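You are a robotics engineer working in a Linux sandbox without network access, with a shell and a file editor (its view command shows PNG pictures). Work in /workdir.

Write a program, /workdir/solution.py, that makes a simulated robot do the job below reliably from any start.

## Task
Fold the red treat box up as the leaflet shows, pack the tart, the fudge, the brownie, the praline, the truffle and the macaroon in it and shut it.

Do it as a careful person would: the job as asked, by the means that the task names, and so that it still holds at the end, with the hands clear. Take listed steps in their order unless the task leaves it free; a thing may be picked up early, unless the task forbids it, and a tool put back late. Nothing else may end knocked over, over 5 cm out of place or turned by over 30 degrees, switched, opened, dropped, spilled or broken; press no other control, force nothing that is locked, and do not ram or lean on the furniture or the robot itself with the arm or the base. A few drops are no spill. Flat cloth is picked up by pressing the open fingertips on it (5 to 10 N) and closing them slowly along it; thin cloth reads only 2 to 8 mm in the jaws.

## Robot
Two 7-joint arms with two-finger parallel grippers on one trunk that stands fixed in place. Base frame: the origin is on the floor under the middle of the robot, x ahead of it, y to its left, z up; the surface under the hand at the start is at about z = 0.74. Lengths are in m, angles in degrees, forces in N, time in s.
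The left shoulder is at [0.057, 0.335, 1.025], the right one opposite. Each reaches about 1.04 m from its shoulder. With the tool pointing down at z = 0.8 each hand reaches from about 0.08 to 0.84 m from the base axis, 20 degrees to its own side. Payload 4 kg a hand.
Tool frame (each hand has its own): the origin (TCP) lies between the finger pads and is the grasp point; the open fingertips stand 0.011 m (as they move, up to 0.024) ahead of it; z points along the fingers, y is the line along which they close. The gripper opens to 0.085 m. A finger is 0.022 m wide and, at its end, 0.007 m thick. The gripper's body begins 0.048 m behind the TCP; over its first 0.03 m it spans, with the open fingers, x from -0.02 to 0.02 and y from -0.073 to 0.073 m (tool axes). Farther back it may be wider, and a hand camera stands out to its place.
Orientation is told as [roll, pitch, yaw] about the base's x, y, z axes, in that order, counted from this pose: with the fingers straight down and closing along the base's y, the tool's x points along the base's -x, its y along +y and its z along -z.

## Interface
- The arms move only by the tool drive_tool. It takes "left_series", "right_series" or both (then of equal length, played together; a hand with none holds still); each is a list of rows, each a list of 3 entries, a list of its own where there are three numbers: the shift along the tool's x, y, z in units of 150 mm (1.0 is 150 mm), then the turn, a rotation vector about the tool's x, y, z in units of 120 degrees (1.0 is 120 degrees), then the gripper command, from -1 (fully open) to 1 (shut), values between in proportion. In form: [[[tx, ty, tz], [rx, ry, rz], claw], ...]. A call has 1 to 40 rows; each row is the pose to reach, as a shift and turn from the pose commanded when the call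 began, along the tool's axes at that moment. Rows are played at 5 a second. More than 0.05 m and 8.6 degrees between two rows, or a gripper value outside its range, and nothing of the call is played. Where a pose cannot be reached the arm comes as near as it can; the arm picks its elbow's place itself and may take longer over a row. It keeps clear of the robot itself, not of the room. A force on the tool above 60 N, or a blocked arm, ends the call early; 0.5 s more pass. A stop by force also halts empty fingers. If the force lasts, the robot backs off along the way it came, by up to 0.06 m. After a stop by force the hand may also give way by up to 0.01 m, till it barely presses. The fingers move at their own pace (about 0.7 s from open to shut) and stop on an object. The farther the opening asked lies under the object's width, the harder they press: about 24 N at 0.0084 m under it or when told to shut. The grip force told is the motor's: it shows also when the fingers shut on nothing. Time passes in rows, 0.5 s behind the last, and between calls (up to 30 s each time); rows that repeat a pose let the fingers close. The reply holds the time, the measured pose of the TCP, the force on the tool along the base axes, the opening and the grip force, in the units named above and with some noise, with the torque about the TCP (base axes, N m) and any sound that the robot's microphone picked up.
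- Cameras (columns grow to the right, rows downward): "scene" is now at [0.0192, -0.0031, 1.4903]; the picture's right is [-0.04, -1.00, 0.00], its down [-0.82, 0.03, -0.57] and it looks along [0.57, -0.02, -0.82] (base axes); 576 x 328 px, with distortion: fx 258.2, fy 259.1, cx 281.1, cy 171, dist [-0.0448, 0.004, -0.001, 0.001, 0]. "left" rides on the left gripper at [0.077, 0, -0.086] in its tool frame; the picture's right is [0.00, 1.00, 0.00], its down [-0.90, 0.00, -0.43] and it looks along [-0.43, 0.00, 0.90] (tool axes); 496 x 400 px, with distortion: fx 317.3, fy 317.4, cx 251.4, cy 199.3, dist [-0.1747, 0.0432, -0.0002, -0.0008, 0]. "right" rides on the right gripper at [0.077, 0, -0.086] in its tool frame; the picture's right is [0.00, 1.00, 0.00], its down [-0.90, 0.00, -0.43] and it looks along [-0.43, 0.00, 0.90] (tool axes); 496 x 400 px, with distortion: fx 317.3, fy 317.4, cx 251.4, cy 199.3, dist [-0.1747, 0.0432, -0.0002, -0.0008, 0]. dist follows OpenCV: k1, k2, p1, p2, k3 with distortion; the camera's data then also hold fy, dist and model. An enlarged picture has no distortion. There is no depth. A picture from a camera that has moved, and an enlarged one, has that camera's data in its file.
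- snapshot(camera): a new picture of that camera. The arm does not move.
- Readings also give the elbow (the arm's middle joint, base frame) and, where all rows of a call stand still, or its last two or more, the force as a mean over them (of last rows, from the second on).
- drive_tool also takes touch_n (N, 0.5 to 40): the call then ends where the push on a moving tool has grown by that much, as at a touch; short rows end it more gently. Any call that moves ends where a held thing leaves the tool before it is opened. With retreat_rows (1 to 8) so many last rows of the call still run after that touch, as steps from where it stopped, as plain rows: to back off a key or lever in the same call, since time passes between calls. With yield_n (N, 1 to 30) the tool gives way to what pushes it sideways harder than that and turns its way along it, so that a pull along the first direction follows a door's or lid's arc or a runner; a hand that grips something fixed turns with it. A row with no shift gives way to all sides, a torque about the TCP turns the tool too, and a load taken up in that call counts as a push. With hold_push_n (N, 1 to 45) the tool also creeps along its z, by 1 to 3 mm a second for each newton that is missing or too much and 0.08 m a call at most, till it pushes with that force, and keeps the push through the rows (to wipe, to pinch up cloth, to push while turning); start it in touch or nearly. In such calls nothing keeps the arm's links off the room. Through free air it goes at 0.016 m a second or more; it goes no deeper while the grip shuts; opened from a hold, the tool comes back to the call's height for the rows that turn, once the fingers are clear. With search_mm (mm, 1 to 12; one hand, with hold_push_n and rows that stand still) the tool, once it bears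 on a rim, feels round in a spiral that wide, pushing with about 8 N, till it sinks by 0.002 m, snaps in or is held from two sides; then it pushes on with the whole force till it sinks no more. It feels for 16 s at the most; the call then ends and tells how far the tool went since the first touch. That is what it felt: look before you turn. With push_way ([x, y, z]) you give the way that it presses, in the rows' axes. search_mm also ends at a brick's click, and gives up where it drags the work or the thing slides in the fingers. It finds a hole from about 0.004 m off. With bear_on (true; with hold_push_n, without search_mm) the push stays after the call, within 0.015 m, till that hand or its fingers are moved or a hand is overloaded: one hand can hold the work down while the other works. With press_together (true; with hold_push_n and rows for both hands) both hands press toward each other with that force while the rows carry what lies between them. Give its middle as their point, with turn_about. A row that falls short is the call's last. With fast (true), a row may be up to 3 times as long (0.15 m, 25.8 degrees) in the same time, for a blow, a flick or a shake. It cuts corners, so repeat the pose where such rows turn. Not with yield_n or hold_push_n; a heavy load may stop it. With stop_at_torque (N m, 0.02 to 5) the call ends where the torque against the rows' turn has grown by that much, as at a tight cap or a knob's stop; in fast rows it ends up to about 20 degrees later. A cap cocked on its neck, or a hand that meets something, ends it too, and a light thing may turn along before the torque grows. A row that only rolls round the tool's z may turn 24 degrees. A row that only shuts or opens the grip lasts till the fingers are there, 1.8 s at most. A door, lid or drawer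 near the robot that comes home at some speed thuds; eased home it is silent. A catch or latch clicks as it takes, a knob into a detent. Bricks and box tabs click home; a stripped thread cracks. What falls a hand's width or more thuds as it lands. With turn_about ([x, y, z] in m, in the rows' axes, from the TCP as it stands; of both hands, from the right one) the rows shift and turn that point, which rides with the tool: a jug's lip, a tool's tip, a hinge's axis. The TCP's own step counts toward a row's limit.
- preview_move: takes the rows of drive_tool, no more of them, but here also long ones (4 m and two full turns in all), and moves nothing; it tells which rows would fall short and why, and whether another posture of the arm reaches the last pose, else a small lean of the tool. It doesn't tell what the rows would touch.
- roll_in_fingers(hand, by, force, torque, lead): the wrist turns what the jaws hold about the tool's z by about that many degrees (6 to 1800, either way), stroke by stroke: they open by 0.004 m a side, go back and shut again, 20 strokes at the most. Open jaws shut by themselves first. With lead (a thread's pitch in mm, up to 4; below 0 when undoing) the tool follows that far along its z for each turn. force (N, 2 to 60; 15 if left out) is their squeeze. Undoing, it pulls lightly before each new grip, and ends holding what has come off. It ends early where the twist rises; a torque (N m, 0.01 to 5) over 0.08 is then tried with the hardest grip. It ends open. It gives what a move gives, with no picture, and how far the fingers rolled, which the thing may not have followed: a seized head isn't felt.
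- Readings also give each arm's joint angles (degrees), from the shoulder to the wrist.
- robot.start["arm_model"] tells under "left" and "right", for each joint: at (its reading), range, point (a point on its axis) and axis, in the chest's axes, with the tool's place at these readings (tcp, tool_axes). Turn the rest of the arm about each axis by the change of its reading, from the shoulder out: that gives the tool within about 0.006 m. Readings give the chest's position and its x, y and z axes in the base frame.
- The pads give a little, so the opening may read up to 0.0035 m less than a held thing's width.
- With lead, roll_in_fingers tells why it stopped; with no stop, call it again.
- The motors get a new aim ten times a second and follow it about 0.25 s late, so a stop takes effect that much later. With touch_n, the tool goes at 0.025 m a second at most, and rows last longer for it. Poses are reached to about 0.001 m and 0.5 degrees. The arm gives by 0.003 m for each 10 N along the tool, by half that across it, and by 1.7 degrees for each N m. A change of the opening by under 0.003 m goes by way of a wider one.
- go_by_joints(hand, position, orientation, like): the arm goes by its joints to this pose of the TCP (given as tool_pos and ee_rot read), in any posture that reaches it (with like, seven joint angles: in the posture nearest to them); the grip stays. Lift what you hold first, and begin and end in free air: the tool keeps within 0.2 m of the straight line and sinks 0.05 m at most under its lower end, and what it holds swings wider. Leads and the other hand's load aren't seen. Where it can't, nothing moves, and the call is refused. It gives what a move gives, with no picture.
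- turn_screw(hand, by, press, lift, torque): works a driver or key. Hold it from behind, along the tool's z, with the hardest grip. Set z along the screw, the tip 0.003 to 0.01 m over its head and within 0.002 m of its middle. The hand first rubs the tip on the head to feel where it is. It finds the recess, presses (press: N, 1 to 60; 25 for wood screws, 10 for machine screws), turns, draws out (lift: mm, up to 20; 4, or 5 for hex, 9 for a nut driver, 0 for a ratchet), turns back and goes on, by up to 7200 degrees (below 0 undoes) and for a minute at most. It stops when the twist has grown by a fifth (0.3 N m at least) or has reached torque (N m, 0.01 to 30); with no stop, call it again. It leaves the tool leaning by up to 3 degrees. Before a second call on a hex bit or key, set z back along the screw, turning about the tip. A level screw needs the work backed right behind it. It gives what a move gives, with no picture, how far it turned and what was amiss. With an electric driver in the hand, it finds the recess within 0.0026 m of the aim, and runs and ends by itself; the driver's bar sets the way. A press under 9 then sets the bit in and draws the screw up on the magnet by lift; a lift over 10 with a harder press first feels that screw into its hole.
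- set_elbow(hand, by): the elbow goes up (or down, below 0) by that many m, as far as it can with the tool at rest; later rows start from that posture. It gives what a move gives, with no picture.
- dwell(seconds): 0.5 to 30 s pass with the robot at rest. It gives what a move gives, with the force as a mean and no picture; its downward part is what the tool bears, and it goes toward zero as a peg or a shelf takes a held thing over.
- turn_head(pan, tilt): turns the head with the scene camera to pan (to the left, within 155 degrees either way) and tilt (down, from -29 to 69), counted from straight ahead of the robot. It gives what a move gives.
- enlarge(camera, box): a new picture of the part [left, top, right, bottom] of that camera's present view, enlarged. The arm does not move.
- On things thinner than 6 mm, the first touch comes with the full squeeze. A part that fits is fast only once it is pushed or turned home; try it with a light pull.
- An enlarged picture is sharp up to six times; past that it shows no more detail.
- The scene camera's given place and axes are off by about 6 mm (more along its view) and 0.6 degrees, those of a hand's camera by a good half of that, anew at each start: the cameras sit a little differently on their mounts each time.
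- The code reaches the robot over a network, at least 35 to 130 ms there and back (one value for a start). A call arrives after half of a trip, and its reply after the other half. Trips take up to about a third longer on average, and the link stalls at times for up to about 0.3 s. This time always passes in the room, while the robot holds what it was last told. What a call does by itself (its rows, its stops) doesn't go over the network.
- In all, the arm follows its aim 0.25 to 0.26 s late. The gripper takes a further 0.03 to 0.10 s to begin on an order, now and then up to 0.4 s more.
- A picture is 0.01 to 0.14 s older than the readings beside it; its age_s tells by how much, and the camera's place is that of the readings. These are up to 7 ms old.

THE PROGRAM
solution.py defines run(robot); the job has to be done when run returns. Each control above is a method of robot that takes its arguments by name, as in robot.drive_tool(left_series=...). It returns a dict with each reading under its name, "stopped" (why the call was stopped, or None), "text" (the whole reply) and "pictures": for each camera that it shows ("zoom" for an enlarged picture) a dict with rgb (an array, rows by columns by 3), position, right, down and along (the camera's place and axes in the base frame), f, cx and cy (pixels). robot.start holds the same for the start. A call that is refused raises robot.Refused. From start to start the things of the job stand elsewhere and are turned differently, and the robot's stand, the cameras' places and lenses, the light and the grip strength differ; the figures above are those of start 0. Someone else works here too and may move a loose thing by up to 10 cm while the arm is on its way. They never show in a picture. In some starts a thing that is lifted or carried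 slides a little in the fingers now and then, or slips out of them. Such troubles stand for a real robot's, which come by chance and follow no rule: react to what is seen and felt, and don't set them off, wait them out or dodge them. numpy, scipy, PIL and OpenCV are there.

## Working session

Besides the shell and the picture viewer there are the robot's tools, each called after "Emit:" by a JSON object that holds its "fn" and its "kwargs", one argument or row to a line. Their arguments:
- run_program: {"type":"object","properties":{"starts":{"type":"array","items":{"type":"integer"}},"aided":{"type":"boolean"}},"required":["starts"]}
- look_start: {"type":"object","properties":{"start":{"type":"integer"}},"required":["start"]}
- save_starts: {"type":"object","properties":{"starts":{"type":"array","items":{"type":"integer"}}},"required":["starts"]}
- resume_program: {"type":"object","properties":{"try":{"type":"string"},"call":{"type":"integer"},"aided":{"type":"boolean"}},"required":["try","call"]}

Start 0 reads:
time: 0.0
left_tool_pos: [0.5313, 0.2836, 1.0413]
left_ee_rot: [0.0, 0.0, 0.0]
left_force: [-0.1, -0.7, -0.2]
left_wrist_torque: [0.03, -0.04, 0.0]
left_gripper_width: 0.0852
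left_grip_force: 0.2
left_joint angles: [-30.7, 39.0, -70.2, 76.6, 36.3, 88.5, 144.4]
left_elbow: [0.2793, 0.4707, 1.3561]
right_tool_pos: [0.5318, -0.1115, 0.994]
right_ee_rot: [0.0, 0.0, 0.0]
right_force: [0.0, 0.3, -0.3]
right_wrist_torque: [-0.03, -0.03, -0.01]
right_gripper_width: 0.0852
right_grip_force: 0.1
right_joint angles: [5.7, 35.3, -34.8, 73.3, 19.8, 77.3, 140.2]
right_elbow: [0.2997, -0.3118, 1.3733]
chest position: [0.0001, -0.0, 1.0248]
chest axes: [[1.0, 0.0, 0.0], [0.0, 1.0, 0.0], [0.0, 0.0, 1.0]]
head pan, tilt: [-2.3, 55.2]
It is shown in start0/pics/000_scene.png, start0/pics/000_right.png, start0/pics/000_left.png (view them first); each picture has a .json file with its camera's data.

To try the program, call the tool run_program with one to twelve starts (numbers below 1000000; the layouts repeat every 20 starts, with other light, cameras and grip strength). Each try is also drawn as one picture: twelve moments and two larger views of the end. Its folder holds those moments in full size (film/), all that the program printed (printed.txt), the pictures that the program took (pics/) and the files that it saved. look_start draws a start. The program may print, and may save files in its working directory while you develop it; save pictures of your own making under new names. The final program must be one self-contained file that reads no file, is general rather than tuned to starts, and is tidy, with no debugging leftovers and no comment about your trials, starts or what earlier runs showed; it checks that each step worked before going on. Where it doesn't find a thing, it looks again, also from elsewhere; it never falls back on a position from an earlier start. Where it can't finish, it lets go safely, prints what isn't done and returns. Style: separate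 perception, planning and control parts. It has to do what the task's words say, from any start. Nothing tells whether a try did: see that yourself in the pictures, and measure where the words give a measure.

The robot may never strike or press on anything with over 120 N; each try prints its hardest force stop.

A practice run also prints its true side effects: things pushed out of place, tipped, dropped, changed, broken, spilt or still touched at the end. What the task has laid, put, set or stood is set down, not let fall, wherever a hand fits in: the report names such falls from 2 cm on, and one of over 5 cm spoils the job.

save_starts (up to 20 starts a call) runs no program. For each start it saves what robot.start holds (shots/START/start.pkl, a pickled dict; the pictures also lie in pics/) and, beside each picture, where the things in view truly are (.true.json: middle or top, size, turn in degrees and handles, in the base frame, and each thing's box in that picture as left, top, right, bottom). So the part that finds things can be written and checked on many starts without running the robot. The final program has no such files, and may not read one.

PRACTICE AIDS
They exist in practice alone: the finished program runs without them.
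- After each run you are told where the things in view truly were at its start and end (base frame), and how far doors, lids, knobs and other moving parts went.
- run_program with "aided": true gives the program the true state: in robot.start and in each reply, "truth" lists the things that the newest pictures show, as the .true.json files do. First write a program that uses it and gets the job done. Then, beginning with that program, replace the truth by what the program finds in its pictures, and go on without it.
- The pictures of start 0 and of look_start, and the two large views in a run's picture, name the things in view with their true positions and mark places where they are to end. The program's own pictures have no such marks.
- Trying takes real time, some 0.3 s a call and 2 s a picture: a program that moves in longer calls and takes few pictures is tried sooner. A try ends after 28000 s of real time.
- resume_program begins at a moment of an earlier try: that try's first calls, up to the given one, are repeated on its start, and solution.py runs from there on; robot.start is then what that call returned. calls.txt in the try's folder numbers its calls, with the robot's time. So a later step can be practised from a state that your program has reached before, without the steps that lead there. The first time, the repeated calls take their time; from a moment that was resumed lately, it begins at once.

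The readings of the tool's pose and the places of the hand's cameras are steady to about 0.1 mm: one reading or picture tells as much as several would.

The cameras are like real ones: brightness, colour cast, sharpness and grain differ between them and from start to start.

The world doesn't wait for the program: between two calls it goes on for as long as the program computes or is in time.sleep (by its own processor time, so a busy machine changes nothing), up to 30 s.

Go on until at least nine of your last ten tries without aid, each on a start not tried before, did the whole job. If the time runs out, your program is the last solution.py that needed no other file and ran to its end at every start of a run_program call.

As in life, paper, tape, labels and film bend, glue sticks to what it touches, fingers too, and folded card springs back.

```bash
cd /workdir && ls -laR . | head -50 && cat start0/pics/*.json; nproc; free -g; python3 -V; pip list 2>/dev/null | head -50
```

```text
.:
total 16
drwxr-xr-x  4 agent agent 4096 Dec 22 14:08 .
drwxr-xr-x 22 root  root  4096 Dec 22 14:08 ..
drwxr-xr-x  2 agent agent 4096 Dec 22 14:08 pics
drwxr-xr-x  3 agent agent 4096 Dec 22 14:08 start0

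./pics:
total 8
drwxr-xr-x 2 agent agent 4096 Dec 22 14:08 .
drwxr-xr-x 4 agent agent 4096 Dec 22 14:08 ..

./start0:
total 12
drwxr-xr-x 3 agent agent 4096 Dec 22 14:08 .
drwxr-xr-x 4 agent agent 4096 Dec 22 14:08 ..
drwxr-xr-x 2 agent agent 4096 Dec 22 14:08 pics

./start0/pics:
total 796
drwxr-xr-x 2 agent agent   4096 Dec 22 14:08 .
drwxr-xr-x 3 agent agent   4096 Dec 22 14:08 ..
-rw-r--r-- 1 agent agent    275 Jan  1  1970 000_left.json
-rw-r--r-- 1 agent agent 249517 Jan  1  1970 000_left.png
-rw-r--r-- 1 agent agent    276 Jan  1  1970 000_right.json
-rw-r--r-- 1 agent agent 268691 Jan  1  1970 000_right.png
-rw-r--r-- 1 agent agent    276 Jan  1  1970 000_scene.json
-rw-r--r-- 1 agent agent 272227 Jan  1  1970 000_scene.png
{"position": [0.4544, 0.2824, 1.1264], "right": [0.0003, 1.0, 0.0011], "down": [0.9026, -0.0008, 0.4306], "along": [0.4306, 0.0009, -0.9026], "f": 317.3, "cx": 251.4, "cy": 199.3, "fy": 317.4, "dist": [-0.1747, 0.0432, -0.0002, -0.0008, 0], "model": "radial", "age_s": 0.046}{"position": [0.4545, -0.1116, 1.0809], "right": [0.0002, 1.0, 0.0008], "down": [0.9023, -0.0006, 0.4309], "along": [0.4309, 0.0007, -0.9023], "f": 317.3, "cx": 251.4, "cy": 199.3, "fy": 317.4, "dist": [-0.1747, 0.0432, -0.0002, -0.0008, 0], "model": "radial", "age_s": 0.039}{"position": [0.0192, -0.0031, 1.4903], "right": [-0.0405, -0.9992, 0.0], "down": [-0.8207, 0.0333, -0.5703], "along": [0.5699, -0.0231, -0.8214], "f": 258.2, "cx": 281.1, "cy": 171.0, "fy": 259.1, "dist": [-0.0448, 0.004, -0.001, 0.001, 0], "model": "radial", "age_s": 0.045}2
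               total        used        free      shared  buff/cache   available
Mem:               3           0           3           0           0           3
Swap:              0           0           0
Python 3.13.15
```

View /workdir/start0/pics/000_scene.png

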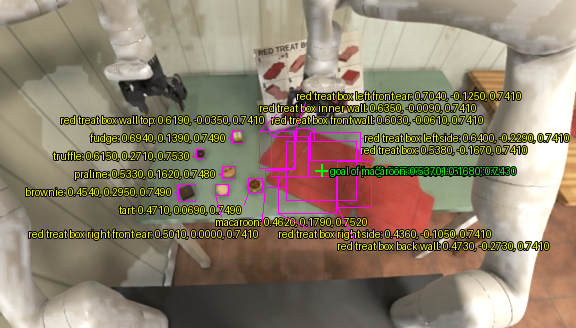

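View /workdir/start0/pics/000_right.png

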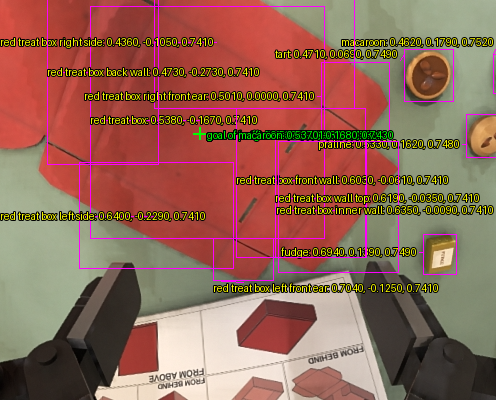

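View /workdir/start0/pics/000_left.png

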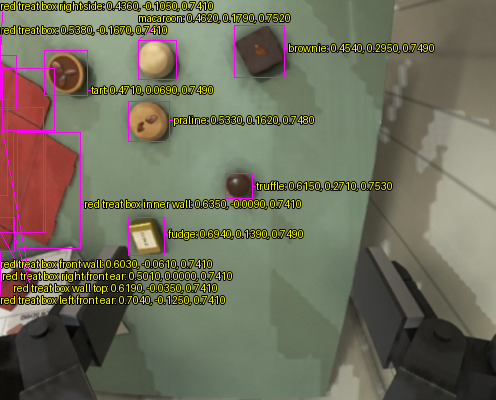

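Emit:
{"fn": "save_starts", "kwargs": {
  "starts": [0,1,2,3,4,5,6,7,8,9,10,11,12,13,14,15,16,17,18,19]
}}

```text
shots/0: start.pkl, pics/000_scene.true.json, pics/000_right.true.json, pics/000_left.true.json
shots/1: start.pkl, pics/000_scene.true.json, pics/000_right.true.json, pics/000_left.true.json
shots/2: start.pkl, pics/000_scene.true.json, pics/000_right.true.json, pics/000_left.true.json
shots/3: start.pkl, pics/000_scene.true.json, pics/000_right.true.json, pics/000_left.true.json
shots/4: start.pkl, pics/000_scene.true.json, pics/000_right.true.json, pics/000_left.true.json
shots/5: start.pkl, pics/000_scene.true.json, pics/000_right.true.json, pics/000_left.true.json
shots/6: start.pkl, pics/000_scene.true.json, pics/000_right.true.json, pics/000_left.true.json
shots/7: start.pkl, pics/000_scene.true.json, pics/000_right.true.json, pics/000_left.true.json
shots/8: start.pkl, pics/000_scene.true.json, pics/000_right.true.json, pics/000_left.true.json
shots/9: start.pkl, pics/000_scene.true.json, pics/000_right.true.json, pics/000_left.true.json
shots/10: start.pkl, pics/000_scene.true.json, pics/000_right.true.json, pics/000_left.true.json
shots/11: start.pkl, pics/000_scene.true.json, pics/000_right.true.json, pics/000_left.true.json
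shots/12: start.pkl, pics/000_scene.true.json, pics/000_right.true.json, pics/000_left.true.json
shots/13: start.pkl, pics/000_scene.true.json, pics/000_right.true.json, pics/000_left.true.json
shots/14: start.pkl, pics/000_scene.true.json, pics/000_right.true.json, pics/000_left.true.json
shots/15: start.pkl, pics/000_scene.true.json, pics/000_right.true.json, pics/000_left.true.json
shots/16: start.pkl, pics/000_scene.true.json, pics/000_right.true.json, pics/000_left.true.json
shots/17: start.pkl, pics/000_scene.true.json, pics/000_right.true.json, pics/000_left.true.json
shots/18: start.pkl, pics/000_scene.true.json, pics/000_right.true.json, pics/000_left.true.json
shots/19: start.pkl, pics/000_scene.true.json, pics/000_right.true.json, pics/000_left.true.json
```

```bash
cd /workdir && ls -R shots | head -40; python3 -c "
import numpy, scipy, cv2, PIL; print(numpy.__version__, scipy.__version__, cv2.__version__, PIL.__version__)"; python3 -c "import mujoco" ; python3 -c "import matplotlib"; which gcc g++ cc
```

```text
shots:
0
1
10
11
12
13
14
15
16
17
18
19
2
3
4
5
6
7
8
9

shots/0:
pics
start.pkl

shots/0/pics:
000_left.json
000_left.png
000_left.true.json
000_right.json
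000_right.png
000_right.true.json
000_scene.json
000_scene.png
000_scene.true.json

shots/1:
pics
start.pkl
2.3.5 1.16.1 4.12.0 12.3.0Traceback (most recent call last):
  File "<string>", line 1, in <module>
    import matplotlib
ModuleNotFoundError: No module named 'matplotlib'
which: no gcc in (/usr/local/sbin:/usr/local/bin:/usr/sbin:/usr/bin:/sbin:/bin)
which: no g++ in (/usr/local/sbin:/usr/local/bin:/usr/sbin:/usr/bin:/sbin:/bin)
which: no cc in (/usr/local/sbin:/usr/local/bin:/usr/sbin:/usr/bin:/sbin:/bin)
```

```bash
cd /workdir && cat shots/0/pics/000_scene.true.json; echo; python3 -c "
import pickle
s=pickle.load(open('shots/0/start.pkl','rb'))
for k,v in s.items():
    if k!='pictures': print(k, repr(v)[:3000])
for k,v in s['pictures'].items(): print(k, {a:(b if a!='rgb' else b.shape) for a,b in v.items()})
"
```

```text
{"time_s": 0.0, "things": [{"name": "red treat box", "centre": [0.538, -0.167, 0.741], "size": [0.183, 0.193, 0.003], "yaw": 148.0, "tilt": 0, "foot_top_z": [0.74, 0.743], "box": [286, 141, 356, 200]}, {"name": "tart", "centre": [0.471, 0.069, 0.749], "size": [0.048, 0.047, 0.018], "yaw": 100.0, "tilt": 0, "foot_top_z": [0.74, 0.758], "box": [248, 178, 262, 192]}, {"name": "red treat box inside", "top": [0.537, -0.168, 0.743], "size": [0.156, 0.156], "yaw": 148.0}, {"name": "fudge", "centre": [0.694, 0.139, 0.749], "size": [0.048, 0.034, 0.018], "yaw": 10.0, "tilt": 0, "foot_top_z": [0.74, 0.758], "box": [232, 130, 243, 143]}, {"name": "brownie", "centre": [0.454, 0.295, 0.749], "size": [0.042, 0.042, 0.018], "yaw": 28.0, "tilt": 0, "foot_top_z": [0.74, 0.758], "box": [178, 184, 195, 201]}, {"name": "praline", "centre": [0.533, 0.162, 0.748], "size": [0.048, 0.047, 0.017], "yaw": 84.0, "tilt": 0, "foot_top_z": [0.74, 0.757], "box": [222, 166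, 235, 178]}, {"name": "truffle", "centre": [0.615, 0.271, 0.753], "size": [0.033, 0.032, 0.026], "yaw": 146.0, "tilt": 0, "foot_top_z": [0.74, 0.766], "box": [196, 149, 205, 158]}, {"name": "macaroon", "centre": [0.462, 0.179, 0.752], "size": [0.041, 0.04, 0.025], "yaw": 62.0, "tilt": 0, "foot_top_z": [0.74, 0.765], "box": [215, 184, 228, 195]}, {"name": "red treat box front wall", "centre": [0.603, -0.061, 0.741], "moves": "turns", "axis": [0.85, -0.52, 0.0], "pivot": [0.589, -0.085, 0.741], "now": -0.0, "shut_open": [90.0, 0.0], "box": [271, 136, 308, 176]}, {"name": "red treat box right side", "centre": [0.436, -0.105, 0.741], "moves": "turns", "axis": [0.52, 0.85, 0.0], "pivot": [0.46, -0.119, 0.741], "now": 0.0, "shut_open": [90.0, 0.0], "box": [278, 176, 336, 213]}, {"name": "red treat box right front ear", "centre": [0.501, 0.0, 0.741], "handles": [[0.516, 0.017, 0.741]], "moves": "turns", "axis": [0.85, -0.52, 0.0], "pivot": [0.485, -0.025, 0.741], "now": -0.0, "shut_open": [90.0, 0.0], "box": [265, 170, 286, 187]}, {"name": "red treat box wall top", "centre": [0.619, -0.035, 0.741], "moves": "turns", "axis": [0.85, -0.52, 0.0], "pivot": [0.617, -0.038, 0.741], "now": -0.0, "shut_open": [90.0, 0.0], "box": [271, 136, 295, 169]}, {"name": "red treat box inner wall", "centre": [0.635, -0.009, 0.741], "handles": [[0.645, 0.008, 0.741]], "moves": "turns", "axis": [0.85, -0.52, 0.0], "pivot": [0.621, -0.032, 0.741], "now": -0.0, "shut_open": [90.0, 0.0], "box": [259, 131, 294, 168]}, {"name": "red treat box left side", "centre": [0.64, -0.229, 0.741], "moves": "turns", "axis": [-0.52, -0.85, 0.0], "pivot": [0.616, -0.215, 0.741], "now": -0.0, "shut_open": [90.0, 0.0], "box": [310, 132, 360, 160]}, {"name": "red treat box back wall", "centre": [0.473, -0.273, 0.741],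 "moves": "turns", "axis": [-0.85, 0.52, 0.0], "pivot": [0.488, -0.249, 0.741], "now": -0.0, "shut_open": [90.0, 0.0], "box": [337, 161, 371, 207]}, {"name": "red treat box left front ear", "centre": [0.704, -0.125, 0.741], "handles": [[0.706, -0.1, 0.741]], "moves": "turns", "axis": [0.85, -0.52, 0.0], "pivot": [0.689, -0.15, 0.741], "now": -0.0, "shut_open": [90.0, 0.0], "box": [296, 128, 314, 141]}]}
stopped None
text 'time: 0.0\nleft_tool_pos: [0.5313, 0.2836, 1.0413]\nleft_ee_rot: [0.0, 0.0, 0.0]\nleft_force: [-0.1, -0.7, -0.2]\nleft_wrist_torque: [0.03, -0.04, 0.0]\nleft_gripper_width: 0.0852\nleft_grip_force: 0.2\nleft_joint angles: [-30.7, 39.0, -70.2, 76.6, 36.3, 88.5, 144.4]\nleft_elbow: [0.2793, 0.4707, 1.3561]\nright_tool_pos: [0.5318, -0.1115, 0.994]\nright_ee_rot: [0.0, 0.0, 0.0]\nright_force: [0.0, 0.3, -0.3]\nright_wrist_torque: [-0.03, -0.03, -0.01]\nright_gripper_width: 0.0852\nright_grip_force: 0.1\nright_joint angles: [5.7, 35.3, -34.8, 73.3, 19.8, 77.3, 140.2]\nright_elbow: [0.2997, -0.3118, 1.3733]\nchest position: [0.0001, -0.0, 1.0248]\nchest axes: [[1.0, 0.0, 0.0], [0.0, 1.0, 0.0], [0.0, 0.0, 1.0]]\nhead pan, tilt: [-2.3, 55.2]'
time 0.0
left_tool_pos [0.5313, 0.2836, 1.0413]
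left_ee_rot [0.0, 0.0, 0.0]
left_force [-0.1, -0.7, -0.2]
left_wrist_torque [0.03, -0.04, 0.0]
left_gripper_width 0.0852
left_grip_force 0.2
left_joint angles [-30.7, 39.0, -70.2, 76.6, 36.3, 88.5, 144.4]
left_elbow [0.2793, 0.4707, 1.3561]
right_tool_pos [0.5318, -0.1115, 0.994]
right_ee_rot [0.0, 0.0, 0.0]
right_force [0.0, 0.3, -0.3]
right_wrist_torque [-0.03, -0.03, -0.01]
right_gripper_width 0.0852
right_grip_force 0.1
right_joint angles [5.7, 35.3, -34.8, 73.3, 19.8, 77.3, 140.2]
right_elbow [0.2997, -0.3118, 1.3733]
chest position [0.0001, -0.0, 1.0248]
chest axes [[1.0, 0.0, 0.0], [0.0, 1.0, 0.0], [0.0, 0.0, 1.0]]
head pan, tilt [-2.3, 55.2]
arm_model {'left': {'at': [-30.66, 38.98, -70.18, 76.58, 36.32, 88.45, 144.41], 'range': [[-175.0, 175.0], [-126.0, 126.0], [-175.0, 175.0], [2.0, 145.0], [-175.0, 175.0], [-117.0, 117.0], [-175.0, 175.0]], 'point': [[0.06, 0.33, -0.1284], [0.0573, 0.3346, 0.0], [0.1679, 0.4076, 0.1635], [0.2788, 0.4708, 0.3308], [0.4453, 0.3453, 0.329], [0.5313, 0.2835, 0.3261], [0.5312, 0.2834, 0.1586]], 'axis': [[0.0, 0.0, -1.0], [-0.5099, 0.8602, 0.0], [0.5411, 0.3208, 0.7773], [0.4562, 0.6646, -0.5918], [0.8127, -0.582, -0.0271], [0.5822, 0.813, 0.0003], [0.0001, 0.0003, -1.0]], 'slides': [False, False, False, False, False, False, False], 'tcp': [0.5312, 0.2834, 0.0166], 'tool_axes': [[-1.0, 0.0003, -0.0001], [0.0003, 1.0, 0.0003], [0.0001, 0.0003, -1.0]]}, 'right': {'at': [5.65, 35.27, -34.81, 73.32, 19.77, 77.27, 140.22], 'range': [[-175.0, 175.0], [-126.0, 126.0], [-175.0, 175.0], [2.0, 145.0], [-175.0, 175.0], [-117.0, 117.0], [-175.0, 175.0]], 'point': [[0.06, -0.33, -0.1284], [0.0605, -0.3353, 0.0], [0.182, -0.3297, 0.1718], [0.2995, -0.3128, 0.3456], [0.4523, -0.1779, 0.3019], [0.5317, -0.1117, 0.2787], [0.5317, -0.1116, 0.1112]],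 'axis': [[0.0, 0.0, 1.0], [-0.0985, 0.9951, 0.0], [-0.5746, -0.0569, -0.8165], [-0.5447, 0.7711, 0.3296], [-0.7501, -0.6238, 0.2197], [-0.6395, 0.7688, -0.0004], [-0.0008, -0.0001, 1.0]], 'slides': [False, False, False, False, False, False, False], 'tcp': [0.5318, -0.1115, -0.0308], 'tool_axes': [[-1.0, 0.0005, -0.0008], [0.0005, 1.0, 0.0001], [0.0008, 0.0001, -1.0]]}}
scene {'position': array([ 0.0192, -0.0031,  1.4903]), 'right': array([-0.0405, -0.9992,  0.    ]), 'down': array([-0.8207,  0.0333, -0.5703]), 'along': array([ 0.5699, -0.0231, -0.8214]), 'f': 258.2, 'cx': 281.1, 'cy': 171.0, 'fy': 259.1, 'dist': array([-0.0448,  0.004 , -0.001 ,  0.001 ,  0.    ]), 'model': 'radial', 'age_s': 0.045, 'rgb': (328, 576, 3)}
right {'position': array([ 0.4545, -0.1116,  1.0809]), 'right': array([2.e-04, 1.e+00, 8.e-04]), 'down': array([ 9.023e-01, -6.000e-04,  4.309e-01]), 'along': array([ 4.309e-01,  7.000e-04, -9.023e-01]), 'f': 317.3, 'cx': 251.4, 'cy': 199.3, 'fy': 317.4, 'dist': array([-0.1747,  0.0432, -0.0002, -0.0008,  0.    ]), 'model': 'radial', 'age_s': 0.039, 'rgb': (400, 496, 3)}
left {'position': array([0.4544, 0.2824, 1.1264]), 'right': array([3.0e-04, 1.0e+00, 1.1e-03]), 'down': array([ 9.026e-01, -8.000e-04,  4.306e-01]), 'along': array([ 4.306e-01,  9.000e-04, -9.026e-01]), 'f': 317.3, 'cx': 251.4, 'cy': 199.3, 'fy': 317.4, 'dist': array([-0.1747,  0.0432, -0.0002, -0.0008,  0.    ]), 'model': 'radial', 'age_s': 0.046, 'rgb': (400, 496, 3)}
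```

```bash
cd /workdir && mkdir -p my && python3 -c "
from PIL import Image
W=Image.new('RGB',(576*3,328*4))
for i in range(12):
    W.paste(Image.open(f'shots/{i}/pics/000_scene.png'),((i%3)*576,(i//3)*328))
W.save('my/m1.png')
W=Image.new('RGB',(576*3,328*3))
for i in range(8):
    W.paste(Image.open(f'shots/{i+12}/pics/000_scene.png'),((i%3)*576,(i//3)*328))
W.save('my/m2.png')
"
```

```text
(no output)
```

View /workdir/my/m1.png

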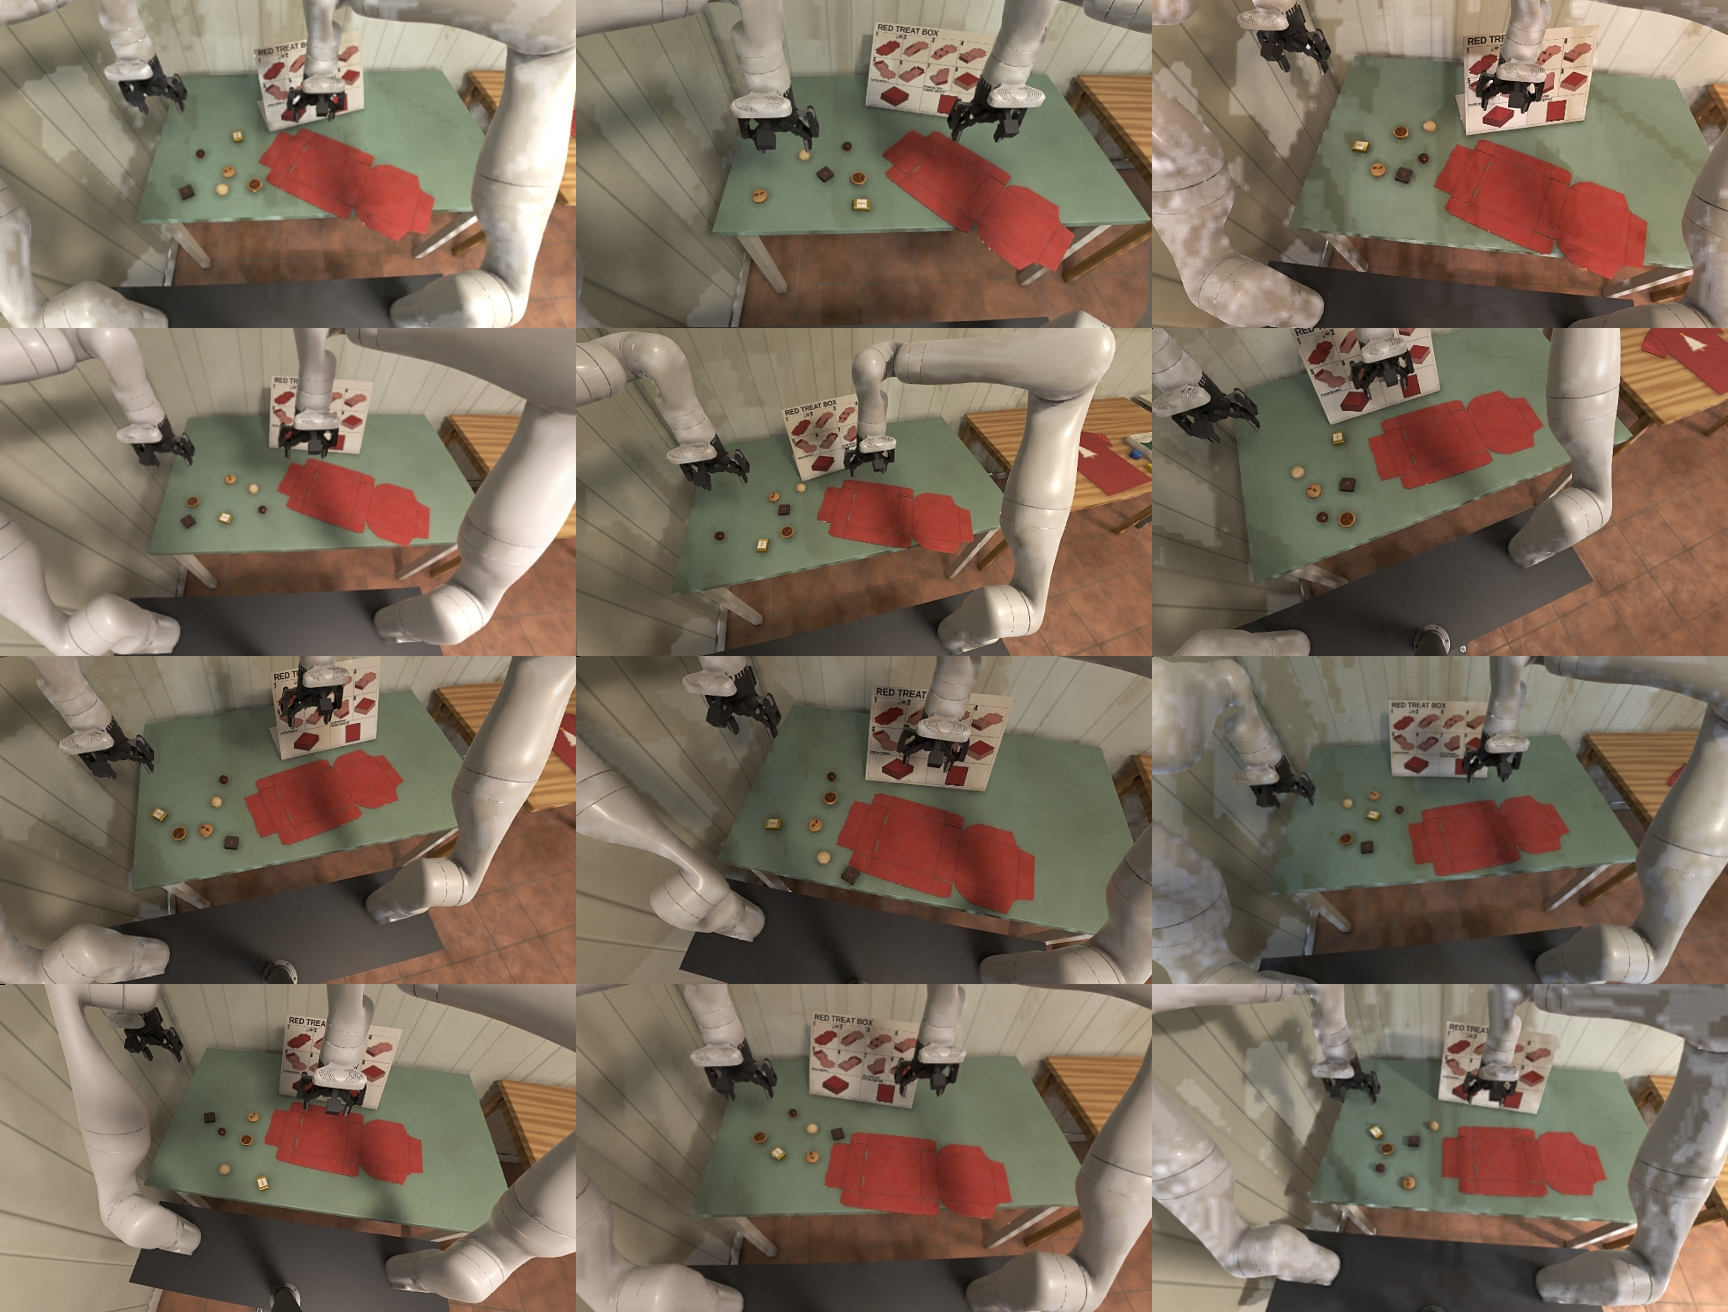

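```bash
cd /workdir && python3 -c "
import json
for i in range(20):
    T={}
    for c in ['scene','left','right']:
        for t in json.load(open(f'shots/{i}/pics/000_{c}.true.json'))['things']: T[t['name']]=t
    b=T['red treat box']
    print(i,b['centre'],b['size'],b['yaw'],T['red treat box inside']['size'], T['red treat box front wall']['axis'], len(T))
    print('    ',' '.join(f\"{n}:{T[n]['centre'][:2]}{T[n]['size']}\" for n in ['tart','fudge','brownie','praline','truffle','macaroon'] if n in T))
    if i==0: names=set(T)
    if set(T)-names: print('   extra',set(T)-names)
"
cat > solution.py <<'E'
import numpy as np
from PIL import Image
def run(robot):
    r=robot.go_by_joints(hand='right',position=[0.45,-0.45,1.05],orientation=[0,0,0])
    print(r['text'])
    r=robot.snapshot(camera='scene')
    print(r.keys())
    print(r.get('truth'))
    r=robot.enlarge(camera='scene',box=[285,15,425,125])
    r=robot.enlarge(camera='scene',box=[290,18,355,70])
    r=robot.enlarge(camera='scene',box=[350,28,415,80])
    r=robot.enlarge(camera='scene',box=[290,50,355,100])
    r=robot.enlarge(camera='scene',box=[350,55,415,105])
    r=robot.enlarge(camera='scene',box=[300,120,510,280])
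E
```

```text
0 [0.538, -0.167, 0.741] [0.183, 0.193, 0.003] 148.0 [0.156, 0.156] [0.85, -0.52, 0.0] 16
     tart:[0.471, 0.069][0.048, 0.047, 0.018] fudge:[0.694, 0.139][0.048, 0.034, 0.018] brownie:[0.454, 0.295][0.042, 0.042, 0.018] praline:[0.533, 0.162][0.048, 0.047, 0.017] truffle:[0.615, 0.271][0.033, 0.032, 0.026] macaroon:[0.462, 0.179][0.041, 0.04, 0.025]
1 [0.593, -0.315, 0.741] [0.183, 0.193, 0.003] 134.0 [0.156, 0.156] [0.69, -0.72, 0.0] 16
     tart:[0.579, -0.024][0.048, 0.047, 0.018] fudge:[0.484, -0.03][0.048, 0.034, 0.018] brownie:[0.601, 0.083][0.042, 0.042, 0.018] praline:[0.525, 0.28][0.048, 0.047, 0.017] truffle:[0.72, 0.012][0.033, 0.032, 0.026] macaroon:[0.687, 0.158][0.041, 0.04, 0.025]
   extra {'red treat box right lid wing', 'red treat box lid', 'red treat box right back ear', 'red treat box left back ear'}
2 [0.438, -0.171, 0.741] [0.183, 0.193, 0.003] 160.0 [0.156, 0.156] [0.94, -0.34, 0.0] 16
     tart:[0.612, 0.185][0.048, 0.047, 0.018] fudge:[0.543, 0.307][0.048, 0.034, 0.018] brownie:[0.453, 0.15][0.042, 0.042, 0.018] praline:[0.466, 0.233][0.048, 0.047, 0.017] truffle:[0.519, 0.098][0.033, 0.032, 0.026] macaroon:[0.653, 0.094][0.041, 0.04, 0.025]
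   extra {'box leaflet'}
3 [0.548, -0.241, 0.741] [0.183, 0.193, 0.003] 155.0 [0.156, 0.156] [0.91, -0.42, 0.0] 16
     tart:[0.509, 0.318][0.048, 0.047, 0.018] fudge:[0.434, 0.185][0.048, 0.034, 0.018] brownie:[0.426, 0.322][0.042, 0.042, 0.018] praline:[0.623, 0.183][0.048, 0.047, 0.017] truffle:[0.466, 0.045][0.033, 0.032, 0.026] macaroon:[0.57, 0.085][0.041, 0.04, 0.025]
   extra {'red treat box right back ear'}
4 [0.539, -0.223, 0.741] [0.183, 0.193, 0.003] 157.0 [0.156, 0.156] [0.92, -0.4, 0.0] 16
     tart:[0.503, 0.116][0.048, 0.047, 0.018] fudge:[0.469, 0.205][0.048, 0.034, 0.018] brownie:[0.612, 0.124][0.042, 0.042, 0.018] praline:[0.691, 0.165][0.048, 0.047, 0.017] truffle:[0.542, 0.362][0.033, 0.032, 0.026] macaroon:[0.714, 0.051][0.041, 0.04, 0.025]
   extra {'red treat box right back ear'}
5 [0.502, -0.241, 0.741] [0.183, 0.193, 0.003] 177.0 [0.156, 0.156] [1.0, -0.04, 0.0] 16
     tart:[0.335, 0.106][0.048, 0.047, 0.018] fudge:[0.632, 0.06][0.048, 0.034, 0.018] brownie:[0.449, 0.076][0.042, 0.042, 0.018] praline:[0.47, 0.18][0.048, 0.047, 0.017] truffle:[0.37, 0.173][0.033, 0.032, 0.026] macaroon:[0.557, 0.216][0.041, 0.04, 0.025]
   extra {'box leaflet'}
6 [0.477, -0.211, 0.741] [0.183, 0.193, 0.003] -169.0 [0.156, 0.156] [0.98, 0.19, 0.0] 16
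     tart:[0.417, 0.244][0.048, 0.047, 0.018] fudge:[0.506, 0.313][0.048, 0.034, 0.018] brownie:[0.352, 0.078][0.042, 0.042, 0.018] praline:[0.417, 0.157][0.048, 0.047, 0.017] truffle:[0.613, 0.078][0.033, 0.032, 0.026] macaroon:[0.522, 0.115][0.041, 0.04, 0.025]
   extra {'red treat box left back ear'}
7 [0.392, -0.073, 0.741] [0.183, 0.193, 0.003] 172.0 [0.156, 0.156] [0.99, -0.13, 0.0] 16
     tart:[0.493, 0.206][0.048, 0.047, 0.018] fudge:[0.359, 0.362][0.048, 0.034, 0.018] brownie:[0.243, 0.082][0.042, 0.042, 0.018] praline:[0.385, 0.229][0.048, 0.047, 0.017] truffle:[0.584, 0.225][0.033, 0.032, 0.026] macaroon:[0.283, 0.174][0.041, 0.04, 0.025]
   extra {'box leaflet', 'red treat box left back ear'}
8 [0.524, -0.184, 0.741] [0.183, 0.193, 0.003] -174.0 [0.156, 0.156] [0.99, 0.11, 0.0] 16
     tart:[0.533, 0.26][0.048, 0.047, 0.018] fudge:[0.635, 0.168][0.048, 0.034, 0.018] brownie:[0.495, 0.184][0.042, 0.042, 0.018] praline:[0.745, 0.172][0.048, 0.047, 0.017] truffle:[0.654, 0.067][0.033, 0.032, 0.026] macaroon:[0.711, 0.276][0.041, 0.04, 0.025]
   extra {'red treat box left back ear', 'red treat box right back ear'}
9 [0.506, -0.067, 0.741] [0.183, 0.193, 0.003] 175.0 [0.156, 0.156] [1.0, -0.09, 0.0] 16
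     tart:[0.437, 0.217][0.048, 0.047, 0.018] fudge:[0.276, 0.125][0.048, 0.034, 0.018] brownie:[0.524, 0.392][0.042, 0.042, 0.018] praline:[0.553, 0.217][0.048, 0.047, 0.017] truffle:[0.462, 0.323][0.033, 0.032, 0.026] macaroon:[0.309, 0.271][0.041, 0.04, 0.025]
   extra {'red treat box right back ear'}
10 [0.45, -0.132, 0.741] [0.183, 0.193, 0.003] 171.0 [0.156, 0.156] [0.99, -0.15, 0.0] 16
     tart:[0.591, 0.328][0.048, 0.047, 0.018] fudge:[0.522, 0.253][0.048, 0.034, 0.018] brownie:[0.602, 0.048][0.042, 0.042, 0.018] praline:[0.507, 0.136][0.048, 0.047, 0.017] truffle:[0.709, 0.222][0.033, 0.032, 0.026] macaroon:[0.631, 0.144][0.041, 0.04, 0.025]
   extra {'red treat box left back ear', 'red treat box right back ear'}
11 [0.469, -0.21, 0.741] [0.183, 0.193, 0.003] -179.0 [0.156, 0.156] [1.0, 0.02, 0.0] 16
     tart:[0.474, 0.209][0.048, 0.047, 0.018] fudge:[0.548, 0.266][0.048, 0.034, 0.018] brownie:[0.519, 0.113][0.042, 0.042, 0.018] praline:[0.344, 0.115][0.048, 0.047, 0.017] truffle:[0.393, 0.221][0.033, 0.032, 0.026] macaroon:[0.6, 0.045][0.041, 0.04, 0.025]
   extra {'red treat box left back ear'}
12 [0.507, -0.091, 0.741] [0.183, 0.193, 0.003] 152.0 [0.156, 0.156] [0.88, -0.47, 0.0] 16
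     tart:[0.516, 0.359][0.048, 0.047, 0.018] fudge:[0.674, 0.292][0.048, 0.034, 0.018] brownie:[0.608, 0.174][0.042, 0.042, 0.018] praline:[0.44, 0.22][0.048, 0.047, 0.017] truffle:[0.734, 0.188][0.033, 0.032, 0.026] macaroon:[0.422, 0.339][0.041, 0.04, 0.025]
   extra {'red treat box right lid wing', 'red treat box right back ear'}
13 [0.416, -0.112, 0.741] [0.183, 0.193, 0.003] -163.0 [0.156, 0.156] [0.96, 0.29, 0.0] 16
     tart:[0.362, 0.128][0.048, 0.047, 0.018] fudge:[0.394, 0.351][0.048, 0.034, 0.018] brownie:[0.332, 0.207][0.042, 0.042, 0.018] praline:[0.455, 0.156][0.048, 0.047, 0.017] truffle:[0.527, 0.245][0.033, 0.032, 0.026] macaroon:[0.541, 0.163][0.041, 0.04, 0.025]
14 [0.404, -0.222, 0.741] [0.183, 0.193, 0.003] -171.0 [0.156, 0.156] [0.99, 0.15, 0.0] 16
     tart:[0.553, 0.09][0.048, 0.047, 0.018] fudge:[0.326, 0.269][0.048, 0.034, 0.018] brownie:[0.441, 0.135][0.042, 0.042, 0.018] praline:[0.315, 0.196][0.048, 0.047, 0.017] truffle:[0.564, 0.168][0.033, 0.032, 0.026] macaroon:[0.35, 0.069][0.041, 0.04, 0.025]
   extra {'box leaflet', 'red treat box left back ear'}
15 [0.467, -0.317, 0.741] [0.183, 0.193, 0.003] 177.0 [0.156, 0.156] [1.0, -0.05, 0.0] 16
     tart:[0.311, 0.116][0.048, 0.047, 0.018] fudge:[0.425, -0.021][0.048, 0.034, 0.018] brownie:[0.334, 0.256][0.042, 0.042, 0.018] praline:[0.446, 0.192][0.048, 0.047, 0.017] truffle:[0.655, 0.101][0.033, 0.032, 0.026] macaroon:[0.64, 0.003][0.041, 0.04, 0.025]
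   extra {'box leaflet'}
16 [0.562, -0.22, 0.742] [0.183, 0.193, 0.003] 162.0 [0.156, 0.156] [0.95, -0.32, 0.0] 16
     tart:[0.368, 0.104][0.048, 0.047, 0.018] fudge:[0.384, -0.058][0.048, 0.034, 0.018] brownie:[0.493, 0.031][0.042, 0.042, 0.018] praline:[0.528, 0.202][0.048, 0.047, 0.017] truffle:[0.549, 0.091][0.033, 0.032, 0.026] macaroon:[0.645, 0.111][0.041, 0.04, 0.025]
   extra {'red treat box right back ear'}
17 [0.527, -0.206, 0.741] [0.183, 0.193, 0.003] -180.0 [0.156, 0.156] [1.0, 0.01, 0.0] 16
     tart:[0.404, 0.087][0.048, 0.047, 0.018] fudge:[0.56, 0.177][0.048, 0.034, 0.018] brownie:[0.401, 0.225][0.042, 0.042, 0.018] praline:[0.539, 0.277][0.048, 0.047, 0.017] truffle:[0.619, 0.058][0.033, 0.032, 0.026] macaroon:[0.625, 0.31][0.041, 0.04, 0.025]
18 [0.605, -0.155, 0.741] [0.183, 0.193, 0.003] -173.0 [0.156, 0.156] [0.99, 0.13, 0.0] 16
     tart:[0.768, 0.087][0.048, 0.047, 0.018] fudge:[0.638, 0.176][0.048, 0.034, 0.018] brownie:[0.629, 0.271][0.042, 0.042, 0.018] praline:[0.463, 0.261][0.048, 0.047, 0.017] truffle:[0.567, 0.155][0.033, 0.032, 0.026] macaroon:[0.485, 0.104][0.041, 0.04, 0.025]
   extra {'red treat box right back ear'}
19 [0.45, -0.196, 0.741] [0.183, 0.193, 0.003] -175.0 [0.156, 0.156] [1.0, 0.09, 0.0] 16
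     tart:[0.289, 0.074][0.048, 0.047, 0.018] fudge:[0.551, 0.22][0.048, 0.034, 0.018] brownie:[0.433, 0.107][0.042, 0.042, 0.018] praline:[0.347, 0.179][0.048, 0.047, 0.017] truffle:[0.259, 0.207][0.033, 0.032, 0.026] macaroon:[0.377, 0.265][0.041, 0.04, 0.025]
```

Emit:
{"fn": "run_program", "kwargs": {
  "starts": [1],
  "aided": true
}}

```text
start 1: the program ran to its end; ended at 3 s after 8 calls; force stops 0; side effects: none; picture: runs/002_start1/film.png
truly, at the start (base frame, m): red treat box middle [0.593, -0.315, 0.741], turned 134.0 degrees; tart middle [0.579, -0.024, 0.749], turned -151.0 degrees; red treat box inside top [0.592, -0.316, 0.743], turned 134.0 degrees; fudge middle [0.484, -0.03, 0.749], turned -93.0 degrees; brownie middle [0.601, 0.083, 0.749], turned -140.0 degrees; praline middle [0.525, 0.28, 0.748], turned 69.0 degrees; truffle middle [0.72, 0.012, 0.753], turned 141.0 degrees; macaroon middle [0.687, 0.158, 0.752], turned -67.0 degrees; red treat box right back ear middle [0.422, -0.314, 0.741], turned to 0.0 degrees (shut 90.0, open 0.0); red treat box right side middle [0.51, -0.229, 0.741], turned to 0.0 degrees (shut 90.0, open 0.0); red treat box back wall middle [0.504, -0.401, 0.741], turned to -0.0 degrees (shut 90.0, open 0.0); red treat box right lid wing middle [0.34, -0.408, 0.741], turned to 0.0 degrees (shut 90.0, open 0.0); red treat box right front ear middle [0.599, -0.144, 0.741], turned to 0.0 degrees (shut 90.0, open 0.0); red treat box lid middle [0.418, -0.484, 0.741], turned to -0.0 degrees (shut 90.0, open 0.0); red treat box front wall middle [0.683, -0.228, 0.741], turned to -0.0 degrees (shut 90.0, open 0.0); red treat box left back ear middle [0.588, -0.485, 0.741], turned to 0.0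 degrees (shut 90.0, open 0.0)
truly, at the end (base frame, m): red treat box middle [0.593, -0.315, 0.741], turned 134.0 degrees; tart middle [0.579, -0.024, 0.749], turned -151.0 degrees; red treat box inside top [0.592, -0.316, 0.743], turned 134.0 degrees; fudge middle [0.484, -0.03, 0.749], turned -93.0 degrees; brownie middle [0.601, 0.083, 0.749], turned -140.0 degrees; praline middle [0.525, 0.28, 0.748], turned 69.0 degrees; truffle middle [0.72, 0.012, 0.753], turned 141.0 degrees; macaroon middle [0.687, 0.158, 0.752], turned -67.0 degrees; red treat box lid middle [0.418, -0.484, 0.741], turned to -0.0 degrees (shut 90.0, open 0.0); red treat box back wall middle [0.504, -0.401, 0.741], turned to -0.0 degrees (shut 90.0, open 0.0); red treat box right lid wing middle [0.34, -0.408, 0.741], turned to 0.0 degrees (shut 90.0, open 0.0); red treat box left lid wing middle [0.491, -0.564, 0.741], turned to 0.0 degrees (shut 90.0, open 0.0); red treat box right back ear middle [0.422, -0.314, 0.741], turned to 0.0 degrees (shut 90.0, open 0.0); red treat box left back ear middle [0.588, -0.485, 0.741], turned to 0.0 degrees (shut 90.0, open 0.0); red treat box lid flap middle [0.336, -0.563, 0.741], turned to -0.0 degrees (shut 90.0, open 0.0); red treat box right side middle [0.51, -0.229, 0.741], turned to 0.0 degrees (shut 90.0, open 0.0)
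truly, parts that move: red treat box right back ear turns from 90 (shut) to 0 (open) degrees: 0 at the start, 0 to 0 on the way, 0 at the end; red treat box right side turns from 90 (shut) to 0 (open) degrees: 0 at the start, 0 to 0 on the way, 0 at the end; red treat box back wall turns from 90 (shut) to 0 (open) degrees: -0 at the start, -0 to -0 on the way, -0 at the end; red treat box right lid wing turns from 90 (shut) to 0 (open) degrees: 0 at the start, 0 to 0 on the way, 0 at the end; red treat box right front ear turns from 90 (shut) to 0 (open) degrees: 0 at the start, 0 to 0 on the way, 0 at the end; red treat box lid turns from 90 (shut) to 0 (open) degrees: -0 at the start, -0 to -0 on the way, -0 at the end; red treat box front wall turns from 90 (shut) to 0 (open) degrees: -0 at the start, -0 to -0 on the way, -0 at the end; red treat box left back ear turns from 90 (shut) to 0 (open) degrees: 0 at the start, 0 to 0 on the way, 0 at the end
758]}, {'name': 'red treat box inside', 'top': [0.592, -0.316, 0.743], 'size': [0.156, 0.156], 'yaw': 134.0}, {'name': 'fudge', 'centre': [0.484, -0.03, 0.749], 'size': [0.048, 0.034, 0.018], 'yaw': -93.0, 'tilt': 0, 'foot_top_z': [0.74, 0.758]}, {'name': 'brownie', 'centre': [0.601, 0.083, 0.749], 'size': [0.042, 0.042, 0.018], 'yaw': -140.0, 'tilt': 0, 'foot_top_z': [0.74, 0.758]}, {'name': 'praline', 'centre': [0.525, 0.28, 0.748], 'size': [0.048, 0.047, 0.017], 'yaw': 69.0, 'tilt': 0, 'foot_top_z': [0.74, 0.757]}, {'name': 'truffle', 'centre': [0.72, 0.012, 0.753], 'size': [0.033, 0.032, 0.026], 'yaw': 141.0, 'tilt': 0, 'foot_top_z': [0.74, 0.766]}, {'name': 'macaroon', 'centre': [0.687, 0.158, 0.752], 'size': [0.041, 0.04, 0.025], 'yaw': -67.0, 'tilt': 0, 'foot_top_z': [0.74, 0.765]}, {'name': 'red treat box lid',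 'centre': [0.418, -0.484, 0.741], 'moves': 'turns', 'axis': [-0.69, 0.72, 0.0], 'pivot': [0.484, -0.42, 0.741], 'now': -0.0, 'shut_open': [90.0, 0.0]}, {'name': 'red treat box back wall', 'centre': [0.504, -0.401, 0.741], 'moves': 'turns', 'axis': [-0.69, 0.72, 0.0], 'pivot': [0.524, -0.382, 0.741], 'now': -0.0, 'shut_open': [90.0, 0.0]}, {'name': 'red treat box right lid wing', 'centre': [0.34, -0.408, 0.741], 'handles': [[0.319, -0.405, 0.741]], 'moves': 'turns', 'axis': [0.72, 0.69, 0.0], 'pivot': [0.358, -0.421, 0.741], 'now': 0.0, 'shut_open': [90.0, 0.0]}, {'name': 'red treat box left lid wing', 'centre': [0.491, -0.564, 0.741], 'handles': [[0.494, -0.586, 0.741]], 'moves': 'turns', 'axis': [-0.72, -0.69, 0.0], 'pivot': [0.479, -0.546, 0.741], 'now': 0.0, 'shut_open': [90.0, 0.0]}, {'name': 'red treat box right back ear', 'centre': [0.422, -0.314, 0.741], 'handles': [[0.409, -0.333, 0.741]], 'moves': 'turns', 'axis': [-0.69, 0.72, 0.0], 'pivot': [0.443, -0.293, 0.741], 'now': 0.0, 'shut_open': [90.0, 0.0]}, {'name': 'red treat box left back ear', 'centre': [0.588, -0.485, 0.741], 'handles': [[0.564, -0.493, 0.741]], 'moves': 'turns', 'axis': [-0.69, 0.72, 0.0], 'pivot': [0.609, -0.466, 0.741], 'now': 0.0, 'shut_open': [90.0, 0.0]}, {'name': 'red treat box lid flap', 'centre': [0.336, -0.563, 0.741], 'handles': [[0.325, -0.574, 0.741]], 'moves': 'turns', 'axis': [-0.69, 0.72, 0.0], 'pivot': [0.353, -0.547, 0.741], 'now': -0.0, 'shut_open': [90.0, 0.0]}, {'name': 'red treat box right side', 'centre': [0.51, -0.229, 0.741], 'moves': 'turns', 'axis': [0.72, 0.69, 0.0], 'pivot': [0.53, -0.249, 0.741], 'now': 0.0, 'shut_open': [90.0, 0.0]}]
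```

```bash
cd /workdir && ls -R runs | head -60; cat runs/002_start1/calls.txt; head -c 1500 runs/002_start1/printed.txt; python3 -c "
from PIL import Image
import glob
for f in sorted(glob.glob('runs/002_start1/pics/*.png')): print(f, Image.open(f).size)"
```

```text
runs:
002_start1

runs/002_start1:
calls.txt
film
film.png
pics
printed.txt
solution.py

runs/002_start1/film:
00_0s.png
01_0s.png
02_0s.png
03_2s.png
04_2s.png
05_2s.png
06_2s.png
07_2s.png
08_2s.png
09_3s.png
10_3s.png
11_3s.png

runs/002_start1/pics:
000_left.json
000_left.png
000_right.json
000_right.png
000_scene.json
000_scene.png
002_scene.json
002_scene.png
003_zoom.json
003_zoom.png
004_zoom.json
004_zoom.png
005_zoom.json
005_zoom.png
006_zoom.json
006_zoom.png
007_zoom.json
007_zoom.png
008_zoom.json
008_zoom.png
1 2.0 s go_by_joints
2 2.1 s snapshot
3 2.2 s enlarge
4 2.3 s enlarge
5 2.4 s enlarge
6 2.5 s enlarge
7 2.6 s enlarge
8 2.7 s enlarge
time: 2.0
left_tool_pos: [0.44, 0.1332, 1.0522]
left_ee_rot: [0.0, 0.0, -0.1]
left_force: [0.8, 1.0, 0.0]
left_wrist_torque: [-0.03, -0.04, 0.04]
left_gripper_width: 0.0854
left_grip_force: 0.0
left_joint angles: [6.4, 19.3, -29.5, 84.7, 9.5, 78.5, 143.7]
left_elbow: [0.1998, 0.3225, 1.4231]
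right_tool_pos: [0.4494, -0.4503, 1.05]
right_ee_rot: [-0.1, -0.2, 0.0]
right_force: [-0.6, -0.6, -0.4]
right_wrist_torque: [0.02, -0.02, -0.03]
right_gripper_width: 0.0849
right_grip_force: 0.0
right_joint angles: [-63.5, 49.6, -101.0, 88.2, 49.4, 99.4, 147.7]
right_elbow: [0.1914, -0.6171, 1.3018]
chest position: [-0.0, 0.0001, 1.0248]
chest axes: [[1.0, -0.0001, 0.0], [0.0001, 1.0, 0.0], [0.0, 0.0, 1.0]]
head pan, tilt: [-1.6, 52.0]
dict_keys(['stopped', 'text', 'taken', 'truth', 'pictures'])
[{'name': 'red treat box', 'centre': [0.593, -0.315, 0.741], 'size': [0.183, 0.193, 0.003], 'yaw': 134.0, 'tilt': 0, 'foot_top_z': [0.74, 0.743]}, {'name': 'tart', 'centre': [0.579, -0.024, 0.749], 'size': [0.048, 0.047, 0.018], 'yaw': -151.0, 'tilt': 0, 'foot_top_z': [0.74, 0.758]}, {'name': 'red treat box inside', 'top': [0.592, -0.316, 0.743], 'size': [0.156, 0.156], 'yaw': 134.0}, {'name': 'fudge', 'centre': [0.484, -0.03, 0.749], 'size': [0.048, 0.034, 0.018], 'yaw': -93.0, 'tilt': 0, 'foot_top_z': [0.74, 0.758]}, {'name': 'brownie', 'centre': [0.601, 0.083, 0.749], 'size': [0.042, 0.042, 0.018], 'yaw': -140.0, 'tilt': 0, 'foot_top_z': [0.74, 0.758]}, {'name': 'praline', 'centre': [0.525, 0.2runs/002_start1/pics/000_left.png (496, 400)
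runs/002_start1/pics/000_right.png (496, 400)
runs/002_start1/pics/000_scene.png (576, 328)
runs/002_start1/pics/002_scene.png (576, 328)
runs/002_start1/pics/003_zoom.png (576, 326)
runs/002_start1/pics/004_zoom.png (576, 326)
runs/002_start1/pics/005_zoom.png (576, 326)
runs/002_start1/pics/006_zoom.png (576, 326)
runs/002_start1/pics/007_zoom.png (576, 326)
runs/002_start1/pics/008_zoom.png (576, 326)
```

```bash
cd /workdir && python3 -c "
from PIL import Image
W=Image.new('RGB',(576*2,328*3))
for i in range(6):
    W.paste(Image.open(f'runs/002_start1/pics/00{i+3}_zoom.png'),((i%2)*576,(i//2)*328))
W=W.resize((1728,1476),Image.LANCZOS)
W.save('my/m1.png')
"
```

```text
(no output)
```

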